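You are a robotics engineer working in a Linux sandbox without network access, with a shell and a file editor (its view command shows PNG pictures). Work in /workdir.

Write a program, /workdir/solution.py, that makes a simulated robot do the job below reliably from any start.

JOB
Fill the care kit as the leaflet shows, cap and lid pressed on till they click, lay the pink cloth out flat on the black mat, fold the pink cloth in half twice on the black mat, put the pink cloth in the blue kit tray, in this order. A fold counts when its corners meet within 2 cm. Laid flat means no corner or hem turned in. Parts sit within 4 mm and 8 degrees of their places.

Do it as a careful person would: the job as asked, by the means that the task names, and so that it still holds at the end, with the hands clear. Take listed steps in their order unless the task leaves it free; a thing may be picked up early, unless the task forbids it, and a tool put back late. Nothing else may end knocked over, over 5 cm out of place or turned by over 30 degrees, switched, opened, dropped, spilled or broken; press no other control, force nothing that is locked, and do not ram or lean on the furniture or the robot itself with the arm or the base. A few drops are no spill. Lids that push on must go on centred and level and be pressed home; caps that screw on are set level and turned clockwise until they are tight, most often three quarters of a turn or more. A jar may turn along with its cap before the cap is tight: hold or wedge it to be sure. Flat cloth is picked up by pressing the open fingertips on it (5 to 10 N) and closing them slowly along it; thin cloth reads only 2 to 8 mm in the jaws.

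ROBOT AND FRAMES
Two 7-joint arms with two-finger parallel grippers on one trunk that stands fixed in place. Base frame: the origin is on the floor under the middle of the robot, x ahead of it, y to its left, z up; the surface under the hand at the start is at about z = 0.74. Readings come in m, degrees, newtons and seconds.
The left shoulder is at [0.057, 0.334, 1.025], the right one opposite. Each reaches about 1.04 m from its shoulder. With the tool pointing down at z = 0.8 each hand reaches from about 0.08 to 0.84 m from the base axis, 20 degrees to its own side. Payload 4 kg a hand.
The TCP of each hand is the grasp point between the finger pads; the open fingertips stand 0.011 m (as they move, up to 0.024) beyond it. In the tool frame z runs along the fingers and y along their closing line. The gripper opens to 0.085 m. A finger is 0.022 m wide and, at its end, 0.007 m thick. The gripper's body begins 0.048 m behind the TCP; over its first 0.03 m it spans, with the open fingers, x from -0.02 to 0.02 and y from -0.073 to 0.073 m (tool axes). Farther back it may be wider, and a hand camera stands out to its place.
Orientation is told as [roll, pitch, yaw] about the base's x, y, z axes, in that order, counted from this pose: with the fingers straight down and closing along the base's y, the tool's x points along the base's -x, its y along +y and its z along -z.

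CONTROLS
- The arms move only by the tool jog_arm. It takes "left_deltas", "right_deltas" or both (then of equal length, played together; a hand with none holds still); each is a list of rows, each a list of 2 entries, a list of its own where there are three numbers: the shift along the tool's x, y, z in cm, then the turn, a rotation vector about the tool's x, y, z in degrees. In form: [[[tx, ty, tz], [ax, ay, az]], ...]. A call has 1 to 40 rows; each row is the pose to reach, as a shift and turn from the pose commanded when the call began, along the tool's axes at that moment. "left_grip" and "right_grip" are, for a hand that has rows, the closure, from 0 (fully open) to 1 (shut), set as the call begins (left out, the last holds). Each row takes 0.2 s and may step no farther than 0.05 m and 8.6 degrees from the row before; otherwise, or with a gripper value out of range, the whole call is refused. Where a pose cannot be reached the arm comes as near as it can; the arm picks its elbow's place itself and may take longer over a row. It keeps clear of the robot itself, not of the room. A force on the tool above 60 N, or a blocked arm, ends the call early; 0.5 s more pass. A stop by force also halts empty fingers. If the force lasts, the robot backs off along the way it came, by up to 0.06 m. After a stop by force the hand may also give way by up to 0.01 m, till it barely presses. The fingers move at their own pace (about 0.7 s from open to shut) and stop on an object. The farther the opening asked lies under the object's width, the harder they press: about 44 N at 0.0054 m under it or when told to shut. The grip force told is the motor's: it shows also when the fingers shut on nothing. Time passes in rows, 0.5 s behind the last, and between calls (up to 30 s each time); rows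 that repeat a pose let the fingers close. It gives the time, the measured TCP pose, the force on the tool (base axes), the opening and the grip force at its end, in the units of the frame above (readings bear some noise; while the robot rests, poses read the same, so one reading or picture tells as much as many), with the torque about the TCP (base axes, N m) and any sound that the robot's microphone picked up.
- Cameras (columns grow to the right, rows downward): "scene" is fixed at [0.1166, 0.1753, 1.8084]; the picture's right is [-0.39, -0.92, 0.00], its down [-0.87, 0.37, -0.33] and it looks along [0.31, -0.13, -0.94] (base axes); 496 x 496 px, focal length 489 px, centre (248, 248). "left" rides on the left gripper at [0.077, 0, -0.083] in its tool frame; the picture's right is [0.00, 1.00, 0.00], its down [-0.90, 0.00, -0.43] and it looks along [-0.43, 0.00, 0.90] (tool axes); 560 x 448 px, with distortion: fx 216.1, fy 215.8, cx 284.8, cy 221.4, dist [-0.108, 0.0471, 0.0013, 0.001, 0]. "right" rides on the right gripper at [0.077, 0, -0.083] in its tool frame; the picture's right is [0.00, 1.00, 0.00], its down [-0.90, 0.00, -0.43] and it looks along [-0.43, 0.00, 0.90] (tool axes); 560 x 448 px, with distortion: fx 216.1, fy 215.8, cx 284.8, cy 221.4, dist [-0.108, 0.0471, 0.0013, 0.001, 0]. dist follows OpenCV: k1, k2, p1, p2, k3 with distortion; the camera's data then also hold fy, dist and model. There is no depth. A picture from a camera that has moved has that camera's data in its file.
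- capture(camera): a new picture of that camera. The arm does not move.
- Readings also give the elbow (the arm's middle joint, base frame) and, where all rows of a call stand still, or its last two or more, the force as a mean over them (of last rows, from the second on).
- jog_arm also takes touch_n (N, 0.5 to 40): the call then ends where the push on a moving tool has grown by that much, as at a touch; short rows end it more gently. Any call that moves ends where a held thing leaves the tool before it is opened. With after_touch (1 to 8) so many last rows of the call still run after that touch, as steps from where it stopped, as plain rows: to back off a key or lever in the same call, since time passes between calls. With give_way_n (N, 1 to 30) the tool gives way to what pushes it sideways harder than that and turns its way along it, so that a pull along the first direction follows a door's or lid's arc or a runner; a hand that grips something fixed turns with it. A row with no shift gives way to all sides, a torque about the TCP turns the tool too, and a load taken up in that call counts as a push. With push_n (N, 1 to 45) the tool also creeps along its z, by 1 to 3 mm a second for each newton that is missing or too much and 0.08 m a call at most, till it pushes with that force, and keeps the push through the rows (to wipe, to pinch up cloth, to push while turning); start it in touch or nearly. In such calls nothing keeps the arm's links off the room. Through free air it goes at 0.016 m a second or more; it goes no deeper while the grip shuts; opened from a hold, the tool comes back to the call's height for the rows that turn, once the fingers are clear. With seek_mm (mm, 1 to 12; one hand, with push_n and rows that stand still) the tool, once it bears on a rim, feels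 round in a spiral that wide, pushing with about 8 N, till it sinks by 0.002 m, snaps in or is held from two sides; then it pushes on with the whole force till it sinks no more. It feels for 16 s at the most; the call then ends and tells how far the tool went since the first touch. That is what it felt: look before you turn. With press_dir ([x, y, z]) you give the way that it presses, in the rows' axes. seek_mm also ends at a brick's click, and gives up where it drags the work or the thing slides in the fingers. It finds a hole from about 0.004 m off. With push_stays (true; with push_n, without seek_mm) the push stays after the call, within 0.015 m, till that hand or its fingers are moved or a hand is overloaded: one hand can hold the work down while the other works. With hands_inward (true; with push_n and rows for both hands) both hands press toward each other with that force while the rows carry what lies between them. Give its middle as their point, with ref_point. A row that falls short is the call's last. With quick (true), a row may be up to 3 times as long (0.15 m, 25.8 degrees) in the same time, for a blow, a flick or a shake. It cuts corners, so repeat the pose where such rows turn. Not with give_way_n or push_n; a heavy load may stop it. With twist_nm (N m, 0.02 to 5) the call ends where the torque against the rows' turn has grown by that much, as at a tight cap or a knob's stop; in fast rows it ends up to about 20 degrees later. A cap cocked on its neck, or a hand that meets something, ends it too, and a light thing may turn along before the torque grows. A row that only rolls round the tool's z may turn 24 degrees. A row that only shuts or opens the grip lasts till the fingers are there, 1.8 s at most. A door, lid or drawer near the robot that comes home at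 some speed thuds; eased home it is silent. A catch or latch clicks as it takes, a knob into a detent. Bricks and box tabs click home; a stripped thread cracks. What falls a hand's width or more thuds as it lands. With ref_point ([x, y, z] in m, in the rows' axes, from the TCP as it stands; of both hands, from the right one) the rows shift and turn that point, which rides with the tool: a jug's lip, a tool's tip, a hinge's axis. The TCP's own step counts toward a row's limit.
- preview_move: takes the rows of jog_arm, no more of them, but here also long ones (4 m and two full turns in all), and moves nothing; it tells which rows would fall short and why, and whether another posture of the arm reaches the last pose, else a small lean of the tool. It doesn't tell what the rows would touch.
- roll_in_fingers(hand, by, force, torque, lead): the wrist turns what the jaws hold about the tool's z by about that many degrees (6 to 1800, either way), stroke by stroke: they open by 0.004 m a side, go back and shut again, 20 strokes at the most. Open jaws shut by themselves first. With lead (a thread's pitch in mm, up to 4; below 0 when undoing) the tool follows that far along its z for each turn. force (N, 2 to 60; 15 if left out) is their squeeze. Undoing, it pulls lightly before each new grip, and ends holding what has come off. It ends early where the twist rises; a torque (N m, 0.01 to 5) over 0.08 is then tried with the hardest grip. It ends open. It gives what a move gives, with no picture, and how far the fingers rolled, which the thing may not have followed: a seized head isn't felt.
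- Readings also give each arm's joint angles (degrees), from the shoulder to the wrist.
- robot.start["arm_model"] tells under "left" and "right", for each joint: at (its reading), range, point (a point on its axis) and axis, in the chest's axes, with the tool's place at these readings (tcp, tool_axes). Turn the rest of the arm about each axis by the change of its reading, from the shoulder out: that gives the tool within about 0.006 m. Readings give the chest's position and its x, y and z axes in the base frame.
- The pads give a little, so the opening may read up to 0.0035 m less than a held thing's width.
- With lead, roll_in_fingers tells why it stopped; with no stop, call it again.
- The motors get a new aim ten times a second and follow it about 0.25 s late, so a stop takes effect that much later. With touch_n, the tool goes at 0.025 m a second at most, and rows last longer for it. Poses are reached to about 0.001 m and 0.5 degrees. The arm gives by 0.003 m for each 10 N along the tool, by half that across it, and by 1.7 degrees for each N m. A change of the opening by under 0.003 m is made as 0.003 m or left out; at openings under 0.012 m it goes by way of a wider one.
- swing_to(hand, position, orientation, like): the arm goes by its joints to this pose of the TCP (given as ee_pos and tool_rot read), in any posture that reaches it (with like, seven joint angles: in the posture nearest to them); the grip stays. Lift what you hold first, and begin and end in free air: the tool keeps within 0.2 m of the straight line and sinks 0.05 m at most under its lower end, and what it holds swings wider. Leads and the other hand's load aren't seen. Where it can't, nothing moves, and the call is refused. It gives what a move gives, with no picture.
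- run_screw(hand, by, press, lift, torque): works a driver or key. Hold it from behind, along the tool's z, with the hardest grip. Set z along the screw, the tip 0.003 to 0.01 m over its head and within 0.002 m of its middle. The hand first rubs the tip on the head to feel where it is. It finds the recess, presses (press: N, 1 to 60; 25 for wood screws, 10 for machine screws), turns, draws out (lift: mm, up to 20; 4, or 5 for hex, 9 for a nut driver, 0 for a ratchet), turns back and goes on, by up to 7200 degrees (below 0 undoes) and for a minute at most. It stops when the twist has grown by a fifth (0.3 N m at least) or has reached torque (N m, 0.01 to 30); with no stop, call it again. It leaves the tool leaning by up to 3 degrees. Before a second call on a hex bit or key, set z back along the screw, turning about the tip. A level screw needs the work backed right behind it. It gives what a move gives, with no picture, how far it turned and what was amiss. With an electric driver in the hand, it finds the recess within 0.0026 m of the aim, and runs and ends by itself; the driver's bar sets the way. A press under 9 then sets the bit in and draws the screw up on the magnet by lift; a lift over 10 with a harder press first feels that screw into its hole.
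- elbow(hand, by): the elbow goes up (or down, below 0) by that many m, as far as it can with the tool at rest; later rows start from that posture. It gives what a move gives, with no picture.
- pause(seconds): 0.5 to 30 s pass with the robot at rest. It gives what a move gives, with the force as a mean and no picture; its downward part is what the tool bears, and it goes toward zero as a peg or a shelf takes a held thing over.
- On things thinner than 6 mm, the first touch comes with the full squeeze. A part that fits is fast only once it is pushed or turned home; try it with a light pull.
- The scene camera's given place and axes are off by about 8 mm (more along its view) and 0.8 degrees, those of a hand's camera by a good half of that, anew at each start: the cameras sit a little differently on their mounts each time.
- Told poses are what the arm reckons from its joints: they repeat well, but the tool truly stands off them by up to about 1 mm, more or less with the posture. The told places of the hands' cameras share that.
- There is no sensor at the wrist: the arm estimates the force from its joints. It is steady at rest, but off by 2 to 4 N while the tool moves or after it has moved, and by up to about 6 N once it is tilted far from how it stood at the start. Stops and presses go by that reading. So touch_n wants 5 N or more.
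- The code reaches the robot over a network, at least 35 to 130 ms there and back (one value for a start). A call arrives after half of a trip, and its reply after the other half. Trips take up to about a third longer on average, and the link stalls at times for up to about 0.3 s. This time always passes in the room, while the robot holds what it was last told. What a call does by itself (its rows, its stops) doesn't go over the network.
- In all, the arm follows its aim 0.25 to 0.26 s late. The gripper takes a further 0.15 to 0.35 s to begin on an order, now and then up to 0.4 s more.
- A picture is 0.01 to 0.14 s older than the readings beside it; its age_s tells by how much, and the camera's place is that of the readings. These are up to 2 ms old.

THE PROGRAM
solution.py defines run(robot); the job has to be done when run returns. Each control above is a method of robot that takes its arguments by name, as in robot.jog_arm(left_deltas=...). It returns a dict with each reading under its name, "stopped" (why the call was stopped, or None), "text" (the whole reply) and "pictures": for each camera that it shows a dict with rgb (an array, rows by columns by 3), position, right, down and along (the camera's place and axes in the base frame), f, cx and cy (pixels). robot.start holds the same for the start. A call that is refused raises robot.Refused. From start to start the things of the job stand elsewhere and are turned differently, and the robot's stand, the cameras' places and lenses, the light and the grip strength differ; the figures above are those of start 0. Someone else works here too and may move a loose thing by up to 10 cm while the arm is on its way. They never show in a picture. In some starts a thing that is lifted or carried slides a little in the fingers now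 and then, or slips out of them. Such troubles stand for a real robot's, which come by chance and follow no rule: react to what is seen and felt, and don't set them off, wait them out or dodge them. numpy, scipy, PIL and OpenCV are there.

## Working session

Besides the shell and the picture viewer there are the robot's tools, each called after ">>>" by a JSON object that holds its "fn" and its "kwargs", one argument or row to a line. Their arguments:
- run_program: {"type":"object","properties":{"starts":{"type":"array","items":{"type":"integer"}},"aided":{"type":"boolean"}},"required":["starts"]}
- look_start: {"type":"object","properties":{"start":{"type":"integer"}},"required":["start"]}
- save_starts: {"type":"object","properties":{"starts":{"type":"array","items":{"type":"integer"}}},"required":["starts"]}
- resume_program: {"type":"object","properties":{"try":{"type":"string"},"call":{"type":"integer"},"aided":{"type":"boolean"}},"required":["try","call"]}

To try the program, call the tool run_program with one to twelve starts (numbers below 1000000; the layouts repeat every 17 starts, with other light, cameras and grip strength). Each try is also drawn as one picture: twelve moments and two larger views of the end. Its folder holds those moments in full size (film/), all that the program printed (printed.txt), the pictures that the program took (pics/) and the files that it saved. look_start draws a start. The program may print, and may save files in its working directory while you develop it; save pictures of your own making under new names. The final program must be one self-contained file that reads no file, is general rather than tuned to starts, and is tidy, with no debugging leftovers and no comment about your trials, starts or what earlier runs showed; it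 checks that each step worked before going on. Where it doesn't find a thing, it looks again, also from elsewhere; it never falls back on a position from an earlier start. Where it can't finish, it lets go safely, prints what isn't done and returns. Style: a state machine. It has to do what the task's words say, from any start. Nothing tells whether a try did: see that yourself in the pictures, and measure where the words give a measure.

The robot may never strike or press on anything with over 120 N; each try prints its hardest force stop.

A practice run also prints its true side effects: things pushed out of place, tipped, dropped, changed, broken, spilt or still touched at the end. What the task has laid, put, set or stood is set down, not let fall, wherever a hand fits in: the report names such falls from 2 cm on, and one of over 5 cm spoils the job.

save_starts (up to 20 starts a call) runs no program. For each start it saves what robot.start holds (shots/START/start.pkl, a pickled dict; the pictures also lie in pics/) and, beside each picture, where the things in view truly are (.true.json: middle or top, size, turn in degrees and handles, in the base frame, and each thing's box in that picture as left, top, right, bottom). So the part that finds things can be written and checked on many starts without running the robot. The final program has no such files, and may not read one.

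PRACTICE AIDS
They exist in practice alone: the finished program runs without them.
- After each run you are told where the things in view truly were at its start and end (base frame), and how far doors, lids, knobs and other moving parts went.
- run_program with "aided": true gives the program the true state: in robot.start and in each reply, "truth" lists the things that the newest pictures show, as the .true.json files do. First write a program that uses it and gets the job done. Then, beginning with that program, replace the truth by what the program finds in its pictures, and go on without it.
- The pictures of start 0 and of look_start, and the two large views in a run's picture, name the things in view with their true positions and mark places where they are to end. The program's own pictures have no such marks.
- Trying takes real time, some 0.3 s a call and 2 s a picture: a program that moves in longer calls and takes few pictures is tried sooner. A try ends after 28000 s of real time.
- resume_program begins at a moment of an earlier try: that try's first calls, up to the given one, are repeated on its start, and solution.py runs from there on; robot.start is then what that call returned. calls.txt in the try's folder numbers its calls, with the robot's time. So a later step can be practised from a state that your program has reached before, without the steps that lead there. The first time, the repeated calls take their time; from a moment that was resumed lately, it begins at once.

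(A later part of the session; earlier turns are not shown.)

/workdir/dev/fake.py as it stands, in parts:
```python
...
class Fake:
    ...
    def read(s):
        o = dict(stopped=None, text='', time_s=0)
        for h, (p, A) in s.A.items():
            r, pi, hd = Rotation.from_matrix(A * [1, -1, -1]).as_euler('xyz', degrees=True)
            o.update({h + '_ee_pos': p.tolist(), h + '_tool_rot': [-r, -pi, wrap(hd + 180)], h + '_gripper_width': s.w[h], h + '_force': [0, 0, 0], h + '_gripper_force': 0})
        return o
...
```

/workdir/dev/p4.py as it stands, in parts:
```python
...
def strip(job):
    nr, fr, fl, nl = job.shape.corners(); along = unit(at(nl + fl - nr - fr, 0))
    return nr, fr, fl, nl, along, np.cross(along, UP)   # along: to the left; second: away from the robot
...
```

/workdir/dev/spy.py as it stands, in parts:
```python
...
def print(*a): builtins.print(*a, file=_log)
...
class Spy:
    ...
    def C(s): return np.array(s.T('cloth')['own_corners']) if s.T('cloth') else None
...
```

View /workdir/v/m.png

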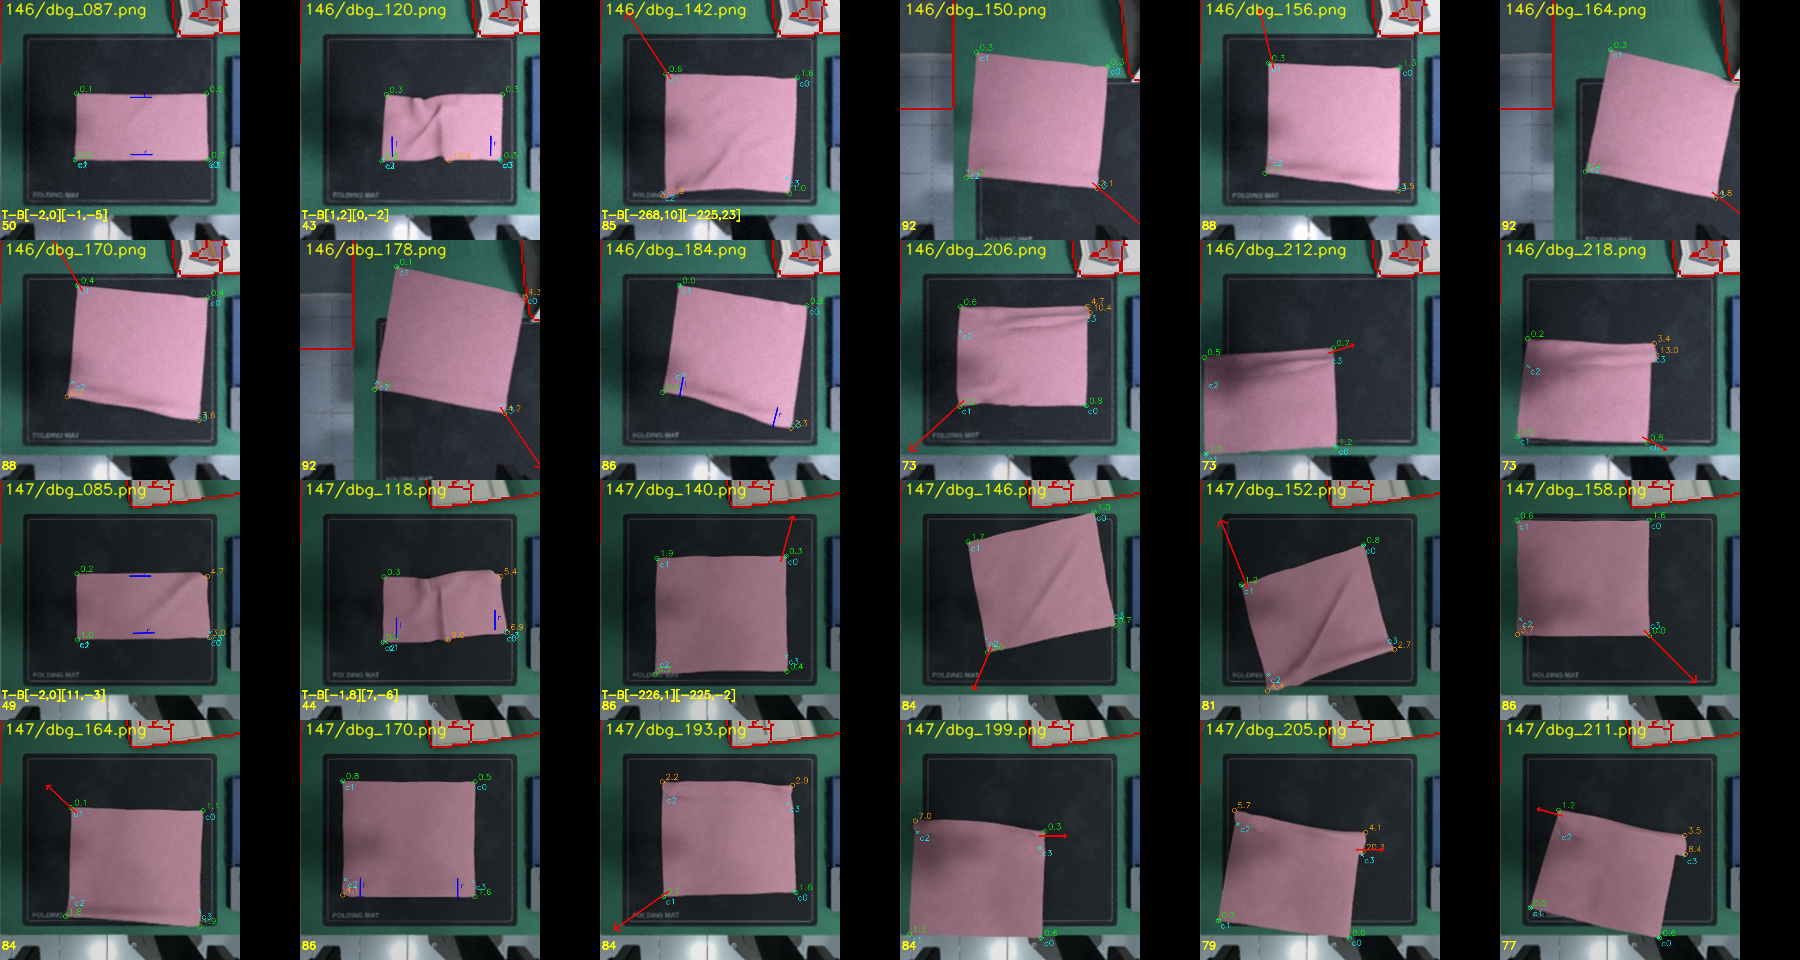

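```bash
cd /workdir; cat > /tmp/u.py <<'E'
import re,sys,glob,numpy as np,ast
for s in sys.argv[1].split(','):
    L=open(f'runs/095_start{s}/log.txt').read().split('\n')
    ends=[i for i,l in enumerate(L) if l.strip().startswith('shake_out')]
    for e in ends[:int(sys.argv[2])]:
        seg=L[e-int(sys.argv[3]):e]; print('==',s)
        for i,l in enumerate(seg):
            if l.startswith('  #') and i+1<len(seg) and 'cloth' in seg[i+1]:
                P=re.findall(r' ([lr]) (\[[^\]]*\]) (\[[^\]]*\]) F=(\[[^\]]*\]) w=([\d.]+)',l)
                print(l.split()[0],' '.join(f"{h}{np.rint(ast.literal_eval(p)).astype(int).tolist()}Fz{ast.literal_eval(F)[2]:.0f}w{w}" for h,p,r,F,w in P).replace(', ',','), seg[i+1].strip()[6:].replace(', ',','))
    print([l for l in L if 'align' in l][-1][:60])
E
python3 /tmp/u.py 146,147,149,150,154,156,161 1 12; python3 /tmp/u.py 151 1 1; grep -n -A3 -B14 'cloth slipped' runs/095_start151/log.txt | cut -c1-230
```

```text
== 146
#135 l[381,270,1084]Fz-1w2.0 [[-86,-138,77],[-91,139,73],[-100,153,314],[-109,-138,303]] 0.07
#136 l[338,247,770]Fz-0w2.4 r[337,-9,770]Fz1w2.4 [[95,-179,1],[117,113,3],[-143,132,1],[-131,-151,0]] 0.85
#137 l[338,247,770]Fz-1w30.4 r[337,-9,770]Fz1w30.4 [[95,-179,1],[117,113,3],[-138,134,9],[-131,-151,1]] 0.87
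#138 l[304,245,770]Fz0w30.4 r[302,-9,770]Fz0w30.4 [[94,-174,1],[104,119,3],[-164,129,1],[-131,-151,1]] 0.87
#139 l[304,246,824]Fz-2w30.4 r[302,-8,825]Fz-0w30.4 [[94,-174,1],[104,119,3],[-164,129,3],[-131,-151,1]] 0.87
#140 r[401,-401,1050]Fz0w30.4 [[94,-174,1],[104,119,3],[-164,129,3],[-131,-151,1]] 0.87
    align ([482.1, 130.9], 0.03, [-1.4, 3.9, 11.2, 2.1, -2.6
== 147
#133 l[432,419,1085]Fz-1w2.5 [[-100,-120,75],[-99,162,82],[-109,169,303],[-116,-130,303]] 0.06
#134 l[385,396,769]Fz-0w2.5 r[387,140,772]Fz5w2.5 [[98,-148,1],[92,141,2],[-136,144,0],[-126,-149,0]] 0.84
#135 l[386,395,769]Fz-0w30.4 r[387,140,773]Fz0w30.1 [[98,-148,1],[92,141,2],[-135,142,1],[-127,-150,1]] 0.86
#136 l[351,396,770]Fz-1w30.4 r[350,141,770]Fz1w30.1 [[98,-148,1],[92,141,2],[-134,142,1],[-127,-150,1]] 0.87
#137 l[351,396,824]Fz-1w30.4 r[353,140,827]Fz0w30.1 [[98,-148,1],[92,141,2],[-134,142,1],[-127,-150,1]] 0.87
#138 r[401,-402,1048]Fz-0w30.1 [[98,-148,1],[92,141,2],[-134,142,1],[-127,-150,1]] 0.87
    align ([531.7, 280.4], 0.01, [-2.5, -2.9, -2.6, -2.0, -2
== 149
#159 l[481,406,1084]Fz-1w2.4 [[-106,-140,77],[-103,139,76],[-116,149,328],[-115,-144,313]] 0.12
#160 l[436,389,770]Fz-1w2.4 r[435,150,770]Fz1w2.0 [[97,-160,1],[92,132,6],[-161,133,14],[-163,-151,5]] 0.84
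#161 l[436,390,770]Fz-1w30.4 r[435,149,770]Fz0w30.0 [[97,-160,1],[92,132,6],[-173,136,2],[-178,-149,8]] 0.88
#162 l[401,389,770]Fz-0w30.4 r[400,149,770]Fz0w30.0 [[85,-167,1],[93,127,6],[-198,131,1],[-214,-149,8]] 0.95
#163 l[400,389,825]Fz-1w30.4 r[400,150,825]Fz-1w30.0 [[81,-169,1],[93,123,6],[-198,131,1],[-215,-153,-2]] 0.98
#164 r[399,-400,1051]Fz1w30.0 [[81,-169,1],[93,123,6],[-198,131,1],[-215,-153,-2]] 0.98
    align ([574.5, -60.3], -0.33, [], 0.88)
== 150
#123 l[483,310,1083]Fz1w2.0 [[-122,-133,64],[-100,143,76],[-101,134,315],[-105,-154,323]] 0.09
#124 l[437,292,770]Fz0w2.0 r[437,43,770]Fz-0w2.0 [[114,-172,1],[112,119,3],[-146,120,1],[-150,-166,9]] 0.9
#125 l[437,292,770]Fz0w30.0 r[437,43,769]Fz0w30.0 [[114,-172,1],[112,119,3],[-139,122,8],[-165,-166,2]] 0.92
#126 l[402,290,770]Fz0w30.0 r[402,43,769]Fz-2w30.0 [[101,-176,1],[102,119,3],[-164,121,5],[-167,-165,1]] 0.91
#127 l[403,291,825]Fz-1w30.0 r[403,43,824]Fz-1w30.0 [[101,-176,1],[102,119,3],[-163,121,4],[-168,-165,1]] 0.91
#128 r[400,-401,1050]Fz-2w30.0 [[101,-176,1],[102,119,3],[-163,121,4],[-168,-165,1]] 0.91
    align ([575.8, -159.2], 0.03, [], 0.98)
== 154
#149 l[484,207,1084]Fz0w2.6 [[-111,-143,79],[-94,140,77],[-108,149,302],[-109,-149,303]] 0.07
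#150 l[438,189,770]Fz2w2.6 r[438,-53,770]Fz1w1.9 [[94,-162,1],[95,131,6],[-152,113,0],[-131,-158,1]] 0.84
#151 l[438,189,770]Fz2w30.4 r[438,-53,770]Fz1w30.1 [[94,-162,1],[95,130,6],[-159,113,1],[-130,-158,1]] 0.85
#152 l[403,189,770]Fz1w30.4 r[403,-53,769]Fz2w30.1 [[89,-142,1],[61,148,6],[-191,108,1],[-129,-159,1]] 0.86
#153 l[403,189,825]Fz0w30.4 r[403,-53,824]Fz-0w30.1 [[89,-142,1],[61,148,6],[-189,111,1],[-129,-159,1]] 0.86
#154 r[402,-400,1049]Fz1w30.1 [[89,-142,1],[61,148,6],[-189,111,1],[-129,-159,1]] 0.86
    align ([576.2, -262.5], 0.24, [], 1.0)
== 156
#101 l[483,380,1084]Fz2w2.3 [[-98,-155,75],[-98,133,77],[-106,133,302],[-119,-155,308]] 0.07
#102 l[440,373,774]Fz10w3.1 r[437,160,769]Fz-0w2.3 [[95,-170,1],[100,125,3],[-136,126,1],[-151,-147,1]] 0.86
#103 l[441,373,777]Fz1w29.9 r[437,160,769]Fz-0w30.4 [[95,-170,1],[100,125,3],[-147,126,1],[-151,-146,1]] 0.88
#104 l[402,372,767]Fz1w29.9 r[402,160,769]Fz1w30.4 [[94,-168,2],[91,130,3],[-141,126,1],[-151,-147,0]] 0.88
#105 l[405,373,829]Fz-0w29.9 r[402,160,825]Fz0w30.4 [[94,-168,2],[91,130,3],[-141,126,1],[-151,-147,1]] 0.88
#106 r[402,-400,1051]Fz2w30.4 [[94,-168,2],[91,130,3],[-141,126,1],[-151,-147,1]] 0.88
    align ([582.3, 280.3], 0.01, [-3.5, 0.5, -9.3, -0.5, -2.
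== 161
#151 l[482,191,1084]Fz-0w2.0 [[-99,-156,74],[-102,129,69],[-102,135,310],[-113,-144,311]] 0.12
#152 l[437,180,770]Fz2w2.0 r[437,-46,770]Fz0w2.0 [[113,-157,2],[92,138,4],[-146,123,0],[-160,-148,1]] 0.89
#153 l[437,179,769]Fz1w30.0 r[437,-46,770]Fz-0w30.0 [[113,-157,2],[93,138,3],[-168,122,3],[-178,-149,1]] 0.92
#154 l[402,180,769]Fz0w30.0 r[402,-46,769]Fz-0w30.0 [[98,-158,2],[84,137,3],[-197,115,1],[-196,-147,1]] 0.94
#155 l[402,179,824]Fz1w30.0 r[402,-46,825]Fz-1w30.0 [[98,-158,2],[84,137,3],[-198,116,1],[-196,-147,1]] 0.94
#156 r[401,-400,1050]Fz-1w30.0 [[98,-158,2],[84,137,3],[-198,116,1],[-196,-147,1]] 0.94
    align ([574.7, -259.1], 0.49, [], 0.99)
== 151
    align ([582.2, 129.7], 0.01, [-11.0, -5.3, -9.2, -0.3, -
297-      cloth [[-87, -179, 1], [-90, 76, 1], [-71, 86, 10], [-66, -184, 1]] 0.45
298-  #128 t=250.7 {'left_grip': 0.79, 'right_grip': 0.79} l [534.9, 190.3, 766.0] [-0.1, -0.1, -91.6] F=[-2.5, 3.3, 9.7] w=16.5/1.4 r [538.4, -26.6, 766.0] [0.0, 0.1, -89.8] F=[-6.0, 0.6, 6.9] w=16.0/1.2 stops so far: 1, the hard
299-      cloth [[-88, -179, 1], [-90, 76, 1], [-62, 85, 11], [-58, -184, 1]] 0.45
300-  #129 t=252.0 {'left_grip': 0.86, 'right_grip': 0.86} l [537.8, 190.7, 766.1] [0.0, -0.2, -91.6] F=[-2.0, 1.8, 8.7] w=10.9/1.0 r [541.0, -26.6, 766.1] [0.1, 0.2, -90.3] F=[-6.3, 1.1, 6.9] w=10.4/0.9 stops so far: 1, the harde
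301-      cloth [[-88, -179, 1], [-90, 76, 1], [-55, 85, 9], [-54, -184, 1]] 0.45
302-  #130 t=253.7 {'left_grip': 1.0, 'right_grip': 1.0} l [541.8, 190.4, 766.2] [0.3, -0.1, -91.6] F=[0.3, 0.3, 3.2] w=2.5/7.0 r [544.8, -27.2, 766.0] [-0.1, -0.1, -90.2] F=[-5.5, 1.0, 3.7] w=2.5/4.5 stops so far: 1, the hardest 
303-      cloth [[-88, -179, 1], [-90, 76, 1], [-41, 85, 2], [-51, -183, 1]] 0.45
304-  #131 t=254.6 {'left_grip': 1.0, 'right_grip': 1.0} l [541.6, 190.5, 768.0] [0.1, 0.0, -91.5] F=[1.0, 0.6, -1.8] w=2.5/7.2 r [545.5, -28.0, 768.0] [-0.1, -0.2, -90.2] F=[-2.6, 0.8, -2.0] w=2.0/3.9 stops so far: 1, the hardest
305-      cloth [[-88, -179, 1], [-90, 77, 1], [-40, 86, 4], [-51, -182, 1]] 0.45
306-    gather [('left', [88.0, 0.0, 0.0], 2, 0.0025), ('right', [90.0, 0.0, 0.0], 0, 0.002)]
307-  #132 t=258.0 {} l [482.4, 223.6, 1085.0] [0.2, 0.2, -90.1] F=[1.8, 1.9, -1.6] w=2.5/7.0 r [482.6, 4.8, 1083.9] [0.0, -0.1, -90.2] F=[-1.3, 2.2, -1.3] w=2.0/4.5 stops so far: 1, the hardest at 60 N
308-      cloth [[-143, -164, 87], [-121, 109, 77], [-100, 119, 321], [-112, -148, 311]] 0.2
309-  #133 t=261.0 {'touch_n': 5} l [482.5, 274.6, 1084.6] [0.1, 0.2, -90.0] F=[1.4, 2.8, -1.4] w=2.0/6.7 stops so far: 1, the hardest at 60 N stopped in row 13 (right hand): the held thing left the tool; the commanded pose is now
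310-      cloth [[-106, 179, 1], [-51, 190, 85], [-98, 165, 318], [-87, 155, 90]] 0.13
311:Interrupted: the cloth slipped
312-STATE recover t=261.0 wall=770
313-  #134 t=262.0 {} l [482.4, 274.4, 1084.5] [0.2, 0.3, -90.1] F=[1.3, 2.6, -1.4] w=2.0/7.4 r [482.5, 4.7, 1083.9] [-0.1, 0.0, -90.2] F=[-1.7, 2.4, -1.2] w=0.8/0.0 stops so far: 1, the hardest at 60 N
314-      cloth [[-109, 177, 1], [-19, 121, 82], [-98, 165, 318], [-125, 146, 85]] 0.13
```

```bash
cd /workdir; cat /tmp/w.py | head -30; cat > /tmp/w3.py <<'E'
import re,glob,ast,numpy as np
for d in sorted(glob.glob('runs/095_*')):
    L=open(d+'/log.txt').read().split('\n')
    for i in [i for i,l in enumerate(L) if l.startswith('STATE fold_once')]:
        j=next((k for k in range(i+1,len(L)) if L[k].startswith('STATE')),len(L))
        seg=L[i:j]; C=[np.array(ast.literal_eval(l.strip()[6:].rsplit(' ',1)[0])) for l in seg if l.startswith('      cloth')]
        if len(C)<12: continue
        c=C[0]; o=np.argsort(-c[:,1]); Lk,Rk=(sorted(k,key=lambda i:-c[i,0]) for k in (o[:2],o[2:]))
        f=lambda c,z=False: ''.join(str((c[k[1]]-c[k[0]])[[0,1,2] if z else [0,1]].tolist()).replace(' ','') for k in (Lk,Rk))
        sides=[l.split('corners')[1].replace(' ','').replace("'",'') for l in seg if 'corners' in l]
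        print(d[9:], sides[0], 'z0', c[[Lk[0],Lk[1],Rk[0],Rk[1]],2].tolist(), 'hang',f(C[-6],1),'land',f(C[-5]),'open',f(C[-4]),'wipe',f(C[-3]), 'z',C[-1][[Lk[0],Lk[1],Rk[0],Rk[1]],2].tolist())
E
python3 /tmp/w3.py
```

```text
import re,glob,numpy as np
for d in sorted(glob.glob('runs/08[4-9]_*')+glob.glob('runs/09[0-4]_*')):
    try: T=open(d+'/log.txt').read()
    except: continue
    for seg in T.split('STATE fold_once')[1:]:
        seg=seg.split('\nSTATE')[0]
        if 'trail' not in seg: continue
        L=seg.split('\n'); rows=[]
        for i,l in enumerate(L):
            if 'cloth [[' in l: rows.append((L[i-1],np.array(eval(l[l.index('[['):l.index(']]')+2]))))
        flat=rows[0][1]; o=np.argsort(-flat[:,1]); Lf,R=(sorted(k,key=lambda i:-flat[i,0]) for k in (o[:2],o[2:]))
        tb=lambda C:''.join(str((C[k[1]]-C[k[0]])[:2].tolist()).replace(' ','') for k in (Lf,R))
        ang=re.findall(r'\] (\[[^\]]*\]) F=\[([^\]]*)\]',rows[-3][0])
        print(d[5:].replace('_start','s'),'land',tb(rows[-5][1]),'open',tb(rows[-4][1]),'wipe',tb(rows[-3][1]),'end',tb(rows[-1][1]),[ (round(eval(a)[1]),f.split(',')[2]) for a,f in ang])
start146 (sides,[297,293,293,297],diag,[422,412]) z0 [6, 1, 1, 1] hang [-7,2,-2][-20,-8,-2] land [-3,0][0,-5] open [-2,0][-1,-5] wipe [-2,0][-1,-5] z [1, 2, 1, 1]
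start147 (sides,[295,294,294,292],diag,[418,412]) z0 [5, 1, 1, 1] hang [-9,5,-1][-43,-2,-4] land [-1,4][-6,2] open [-1,4][-6,2] wipe [-2,0][11,-3] z [1, 1, 1, 1]
start149 (sides,[291,299,297,292],diag,[427,407]) z0 [7, 1, 1, 1] hang [-7,1,-2][-5,-7,1] land [-3,-1][-1,-7] open [-3,-2][-1,-7] wipe [-3,-1][-1,-7] z [1, 1, 1, 1]
start149 (sides,[299,296,298,299],diag,[425,417]) z0 [6, 1, 1, 1] hang [-5,-1,3][-6,-4,0] land [3,-3][0,-4] open [2,-2][-1,-4] wipe [3,-2][-1,-4] z [1, 2, 1, 2]
start150 (sides,[298,295,292,298],diag,[424,412]) z0 [6, 1, 1, 1] hang [-19,0,-2][0,-2,-3] land [-3,-4][6,-6] open [-3,-4][4,-5] wipe [-3,-6][13,-7] z [1, 1, 5, 2]
start150 (sides,[295,297,296,297],diag,[421,417]) z0 [3, 1, 1, 1] hang [-7,1,4][0,3,-2] land [1,-2][2,-2] open [2,-3][-4,3] wipe [2,-3][1,1] z [1, 2, 1, 2]
start151 (sides,[299,298,293,295],diag,[422,415]) z0 [4, 1, 9, 1] hang [-13,2,-3][-12,-4,-1] land [-1,2][-1,-2] open [-1,2][-1,-2] wipe [-1,2][-1,-2] z [1, 2, 1, 1]
start152 (sides,[297,291,295,298],diag,[416,420]) z0 [7, 1, 1, 4] hang [-24,11,0][-26,7,1] land [1,5][-1,6] open [1,5][-1,6] wipe [1,5][-1,6] z [1, 1, 1, 6]
start154 (sides,[297,295,294,293],diag,[423,411]) z0 [8, 1, 6, 1] hang [-9,0,-2][-9,-4,1] land [-2,-2][1,-4] open [-2,-2][1,-3] wipe [-2,-2][1,-3] z [1, 1, 1, 1]
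start154 (sides,[298,298,295,300],diag,[424,417]) z0 [6, 1, 2, 1] hang [-8,-7,3][-6,-6,-1] land [0,-9][-2,-5] open [1,-9][-2,-5] wipe [0,-9][-2,-5] z [1, 3, 1, 1]
start155 (sides,[296,297,292,294],diag,[421,412]) z0 [5, 1, 1, 1] hang [-5,-3,-1][-23,-4,0] land [-2,-4][-1,-3] open [-1,-4][-1,-3] wipe [-1,-4][-1,-3] z [1, 1, 1, 1]
start156 (sides,[299,294,291,297],diag,[431,403]) z0 [5, 1, 3, 21] hang [-6,-5,-1][-31,9,10] land [-3,-6][9,3] open [-2,-6][8,2] wipe [-2,-6][8,2] z [1, 1, 1, 17]
start156 (sides,[301,297,295,299],diag,[426,416]) z0 [7, 1, 4, 21] hang [-21,-3,-3][-25,11,2] land [0,-2][6,12] open [0,-2][6,12] wipe [0,-2][6,13] z [1, 2, 1, 21]
start158 (sides,[295,296,295,294],diag,[421,413]) z0 [6, 1, 1, 1] hang [-10,0,-4][-8,-1,0] land [-3,-1][0,-2] open [-3,-1][1,-2] wipe [-3,-1][1,-2] z [1, 1, 1, 2]
start161 (sides,[299,297,293,296],diag,[423,415]) z0 [5, 1, 4, 13] hang [-20,1,-2][-29,-4,-5] land [-3,0][2,2] open [-4,0][1,2] wipe [-3,0][1,2] z [1, 1, 1, 13]
start161 (sides,[297,298,296,296],diag,[420,419]) z0 [3, 1, 1, 1] hang [-3,-1,3][-28,-2,-3] land [1,-1][-1,0] open [1,-1][-1,1] wipe [1,-1][-1,1] z [1, 2, 1, 1]
start162 (sides,[293,295,294,296],diag,[416,416]) z0 [1, 1, 2, 9] hang [-1,10,-9][-28,8,2] land [-18,5][1,4] open [-18,7][1,4] wipe [-18,6][1,4] z [16, 19, 1, 10]
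```

```bash
cd /workdir; for s in 149 154 155 156 147 150; do grep -h 'is_rectangle' runs/095_start$s/log.txt | head -2 | tr '\n' ' ' | sed 's/np.//g; s/  */ /g'; echo $s; done; grep -B3 -A3 'fell short' runs/095_start155/log.txt | cut -c1-330 | head -20; grep -h -m1 'passed its limit' runs/095_start{149,151,154,155}/log.txt | cut -c1-330;  for s in 149 151 154 155; do grep -m1 -n 'stops so far' runs/095_start$s/log.txt | cut -c1-250; done; tail -22 runs/095_start150/log.txt | cut -c1-250; grep -n -A22 'def find_tray' src/50_job.py
```

```text
 is_rectangle (True, [153, 303], 1.02) is_rectangle (False_, [153, 279], 0.92) 149
 is_rectangle (True, [152, 300], 1.01) is_rectangle (False_, [150, 278], 0.92) 154
 is_rectangle (True, [151, 300], 1.01) is_rectangle (False_, [154, 267], 0.85) 155
 is_rectangle (False_, [155, 306], 1.03) is_rectangle (True, [155, 306], 1.1) 156
 is_rectangle (True, [149, 300], 1.0) is_rectangle (False_, [155, 280], 0.89) 147
 is_rectangle (True, [150, 302], 1.0) is_rectangle (False_, [151, 278], 0.88) 150
      cloth [[-88, -178, 1], [-87, 82, 1], [-84, 87, 1], [-86, -181, 1]] 0.44
  #133 t=285.5 {} r [369.5, 78.3, 924.7] [0.3, -22.2, -18.9] F=[1.7, 0.6, -0.2] w=37.5/0.0 right hand out of reach, approached as far as the arm can: row 1 (row 1: the arm would meet the other arm; short by 0.024 m and 7.0 degrees)
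      cloth [[-88, -178, 1], [-87, 82, 1], [-84, 87, 1], [-86, -181, 1]] 0.44
Interrupted: the hand fell short
STATE recover t=285.5 wall=902
  #134 t=286.9 {'left_grip': 0.53, 'right_grip': 0.53} l [532.3, 183.6, 817.6] [-0.1, -0.2, 179.8] F=[0.8, -0.8, -1.7] w=40.8/0.1 r [369.7, 78.2, 924.4] [0.3, -22.2, -18.9] F=[1.7, 0.5, -0.2] w=40.8/0.0 
      cloth [[-88, -178, 1], [-87, 82, 1], [-84, 87, 1], [-86, -181, 1]] 0.44
  #233 t=462.5 {'left_grip': 1.0, 'right_grip': 1.0} l [635.1, 234.3, 770.9] [-0.1, 0.4, 179.7] F=[-1.4, -0.7, 10.1] w=5.2/24.7 r [495.8, 232.7, 766.9] [0.5, -27.9, -0.1] F=[2.6, 0.5, 0.1] w=3.6/14.0 stops so far: 1, the hardest at 60 N stopped in row 2 (left hand): the force on the tool passed its limit at 60 N (the readings ar
  #106 t=210.9 {'left_grip': 1.0, 'right_grip': 1.0} l [634.8, 82.4, 771.7] [0.3, 0.1, 179.4] F=[-2.7, 2.6, 5.6] w=5.6/22.5 r [494.5, 80.5, 766.8] [-0.1, -27.8, -0.3] F=[-2.0, 1.3, -2.2] w=2.8/13.6 stops so far: 1, the hardest at 60 N stopped in row 1 (left hand): the force on the tool passed its limit at 60 N (the readings are 
  #229 t=456.5 {'left_grip': 1.0, 'right_grip': 1.0} l [636.8, 34.4, 772.1] [0.0, 0.3, 179.4] F=[-3.6, 0.8, 7.4] w=6.1/16.6 r [499.9, 31.4, 766.8] [0.0, -28.1, -0.1] F=[-0.4, -3.1, 2.7] w=3.2/9.9 stops so far: 1, the hardest at 60 N stopped in row 2 (left hand): the force on the tool passed its limit at 60 N (the readings are fr
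  #182 t=382.9 {'left_grip': 1.0, 'right_grip': 1.0} l [431.0, 223.2, 768.3] [-0.1, 0.6, -178.4] F=[-1.4, -3.1, 4.3] w=7.2/36.8 r [309.5, 219.1, 767.6] [-0.1, -28.1, 1.1] F=[-0.1, 0.2, 1.9] w=3.3/12.1 stops so far: 1, the hardest at 60 N stopped in row 3 (left hand): the force on the tool passed its limit at 60 N (the readings a
548:  #233 t=462.5 {'left_grip': 1.0, 'right_grip': 1.0} l [635.1, 234.3, 770.9] [-0.1, 0.4, 179.7] F=[-1.4, -0.7, 10.1] w=5.2/24.7 r [495.8, 232.7, 766.9] [0.5, -27.9, -0.1] F=[2.6, 0.5, 0.1] w=3.6/14.0 stops so far: 1, the hardest at 60 N stopped i
245:  #106 t=210.9 {'left_grip': 1.0, 'right_grip': 1.0} l [634.8, 82.4, 771.7] [0.3, 0.1, 179.4] F=[-2.7, 2.6, 5.6] w=5.6/22.5 r [494.5, 80.5, 766.8] [-0.1, -27.8, -0.3] F=[-2.0, 1.3, -2.2] w=2.8/13.6 stops so far: 1, the hardest at 60 N stopped in 
558:  #229 t=456.5 {'left_grip': 1.0, 'right_grip': 1.0} l [636.8, 34.4, 772.1] [0.0, 0.3, 179.4] F=[-3.6, 0.8, 7.4] w=6.1/16.6 r [499.9, 31.4, 766.8] [0.0, -28.1, -0.1] F=[-0.4, -3.1, 2.7] w=3.2/9.9 stops so far: 1, the hardest at 60 N stopped in ro
429:  #182 t=382.9 {'left_grip': 1.0, 'right_grip': 1.0} l [431.0, 223.2, 768.3] [-0.1, 0.6, -178.4] F=[-1.4, -3.1, 4.3] w=7.2/36.8 r [309.5, 219.1, 767.6] [-0.1, -28.1, 1.1] F=[-0.1, 0.2, 1.9] w=3.3/12.1 stops so far: 1, the hardest at 60 N stopped 
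    open 0.25
  NOTE all23
  NOTE [12,2][-5,-9][1,-18]
    cloth_shape (0.0209, [([-25, -431], 89, 3.3), ([105, -449], 85, 5.4), ([144, -319], 112, 5.3), ([3, -275], 99, 5.3)])
STATE stow t=471.6 wall=1768
  #229 t=475.6 {} l [499.0, 351.3, 1050.0] [0.3, 19.9, -179.9] F=[0.8, -2.0, 0.7] w=85.0/0.0 
      cloth [[2, -276, 5], [14, -274, 7], [3, -294, 7], [-3, -285, 5]] 0.25
    corners ('sides', [131, 132, 157, 164], 'diag', [209, 201])
  #230 t=478.0 {} r [518.3, -158.9, 1092.8] [-0.2, 11.8, 180.0] F=[-0.7, 0.2, -0.8] w=30.0/0.0 
      cloth [[2, -276, 5], [14, -274, 7], [3, -294, 7], [-3, -285, 5]] 0.25
  #231 capture right
  #232 t=480.2 {} r [362.1, -50.2, 1093.3] [0.1, 11.9, -180.0] F=[-1.5, 1.0, -0.9] w=30.0/0.1 
      cloth [[2, -276, 5], [14, -274, 7], [3, -294, 7], [-3, -285, 5]] 0.25
  #233 capture right
  #234 t=483.2 {} r [563.0, -300.0, 1092.9] [0.0, 11.7, -180.0] F=[-0.1, 0.1, -1.4] w=30.0/0.0 
      cloth [[2, -276, 5], [14, -274, 7], [3, -294, 7], [-3, -285, 5]] 0.25
  #235 capture right
  #236 t=485.4 {} r [392.2, -399.5, 1093.0] [0.0, 12.0, 180.0] F=[0.1, 0.1, -0.9] w=30.0/0.1 
      cloth [[2, -276, 5], [14, -274, 7], [3, -294, 7], [-3, -285, 5]] 0.25
  #237 capture right
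Not done: the tray is nowhere to be seen
STORY 34 D 71 S 97 S 98 P2.0/2.0 J2.0/2.0 49 T-B[-3,-6][13,-7] h1 h-0 P2.0/3.1 R4.3 J37.4/37.8 43 T-B[3,6][15,-13] P2.0/2.0 J2.0/2.0 UNF 88 T-B[-265,2][-269,11] S 97 S 98 C 99 P2.0/2.0 J2.0/2.0 49 T-B[2,-3][1,1] h0 h-2 h-0 P2.3/3.5 R4.3 wipe J2.0/4.7
85:    def find_tray(self):
86-        """Looks over the table from one spot after another till the tray shows."""
87-        for spot in (self.tray.origin if self.tray else (0.52, -0.2), (0.42, -0.05), (0.62, -0.3), (0.45, -0.4)):
88-            view = self.look_from('right', lookout('right', spot, 0.45, pitch=12))
89-            rough = spot_tray(view)
90-            if rough:
91-                self.tray, _, share = align(tray_outline(self.empty_pockets()), rough, [view])
92-                if share > 0.35:
93-                    return view
94-        raise GiveUp('the tray is nowhere to be seen')
95-
96-    def calibrate(self):
97-        """Finds how the right camera sits on its hand, from views of the pockets from several sides."""
98-        self.count('calibrate', 3)
99-        views = [self.find_tray()]
100-        block = self.tray.world([-0.1, 0, 0])
101-        ahead = azimuth('right', block)
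102-        for heading, height in ((0, 0.23), (90, 0.23), (0, 0.32), (-90, 0.23)):
103-            spot = block + 0.02 * towards(ahead + heading)
104-            views.append(self.look_from('right', lookout('right', spot, height, ahead + heading)))
105-        self.tray, mount, share = align(tray_outline(POCKETS), self.tray, views, self.hands.mounts['right'])
106-        if share < 0.75:
107-            return self.calibrate
```

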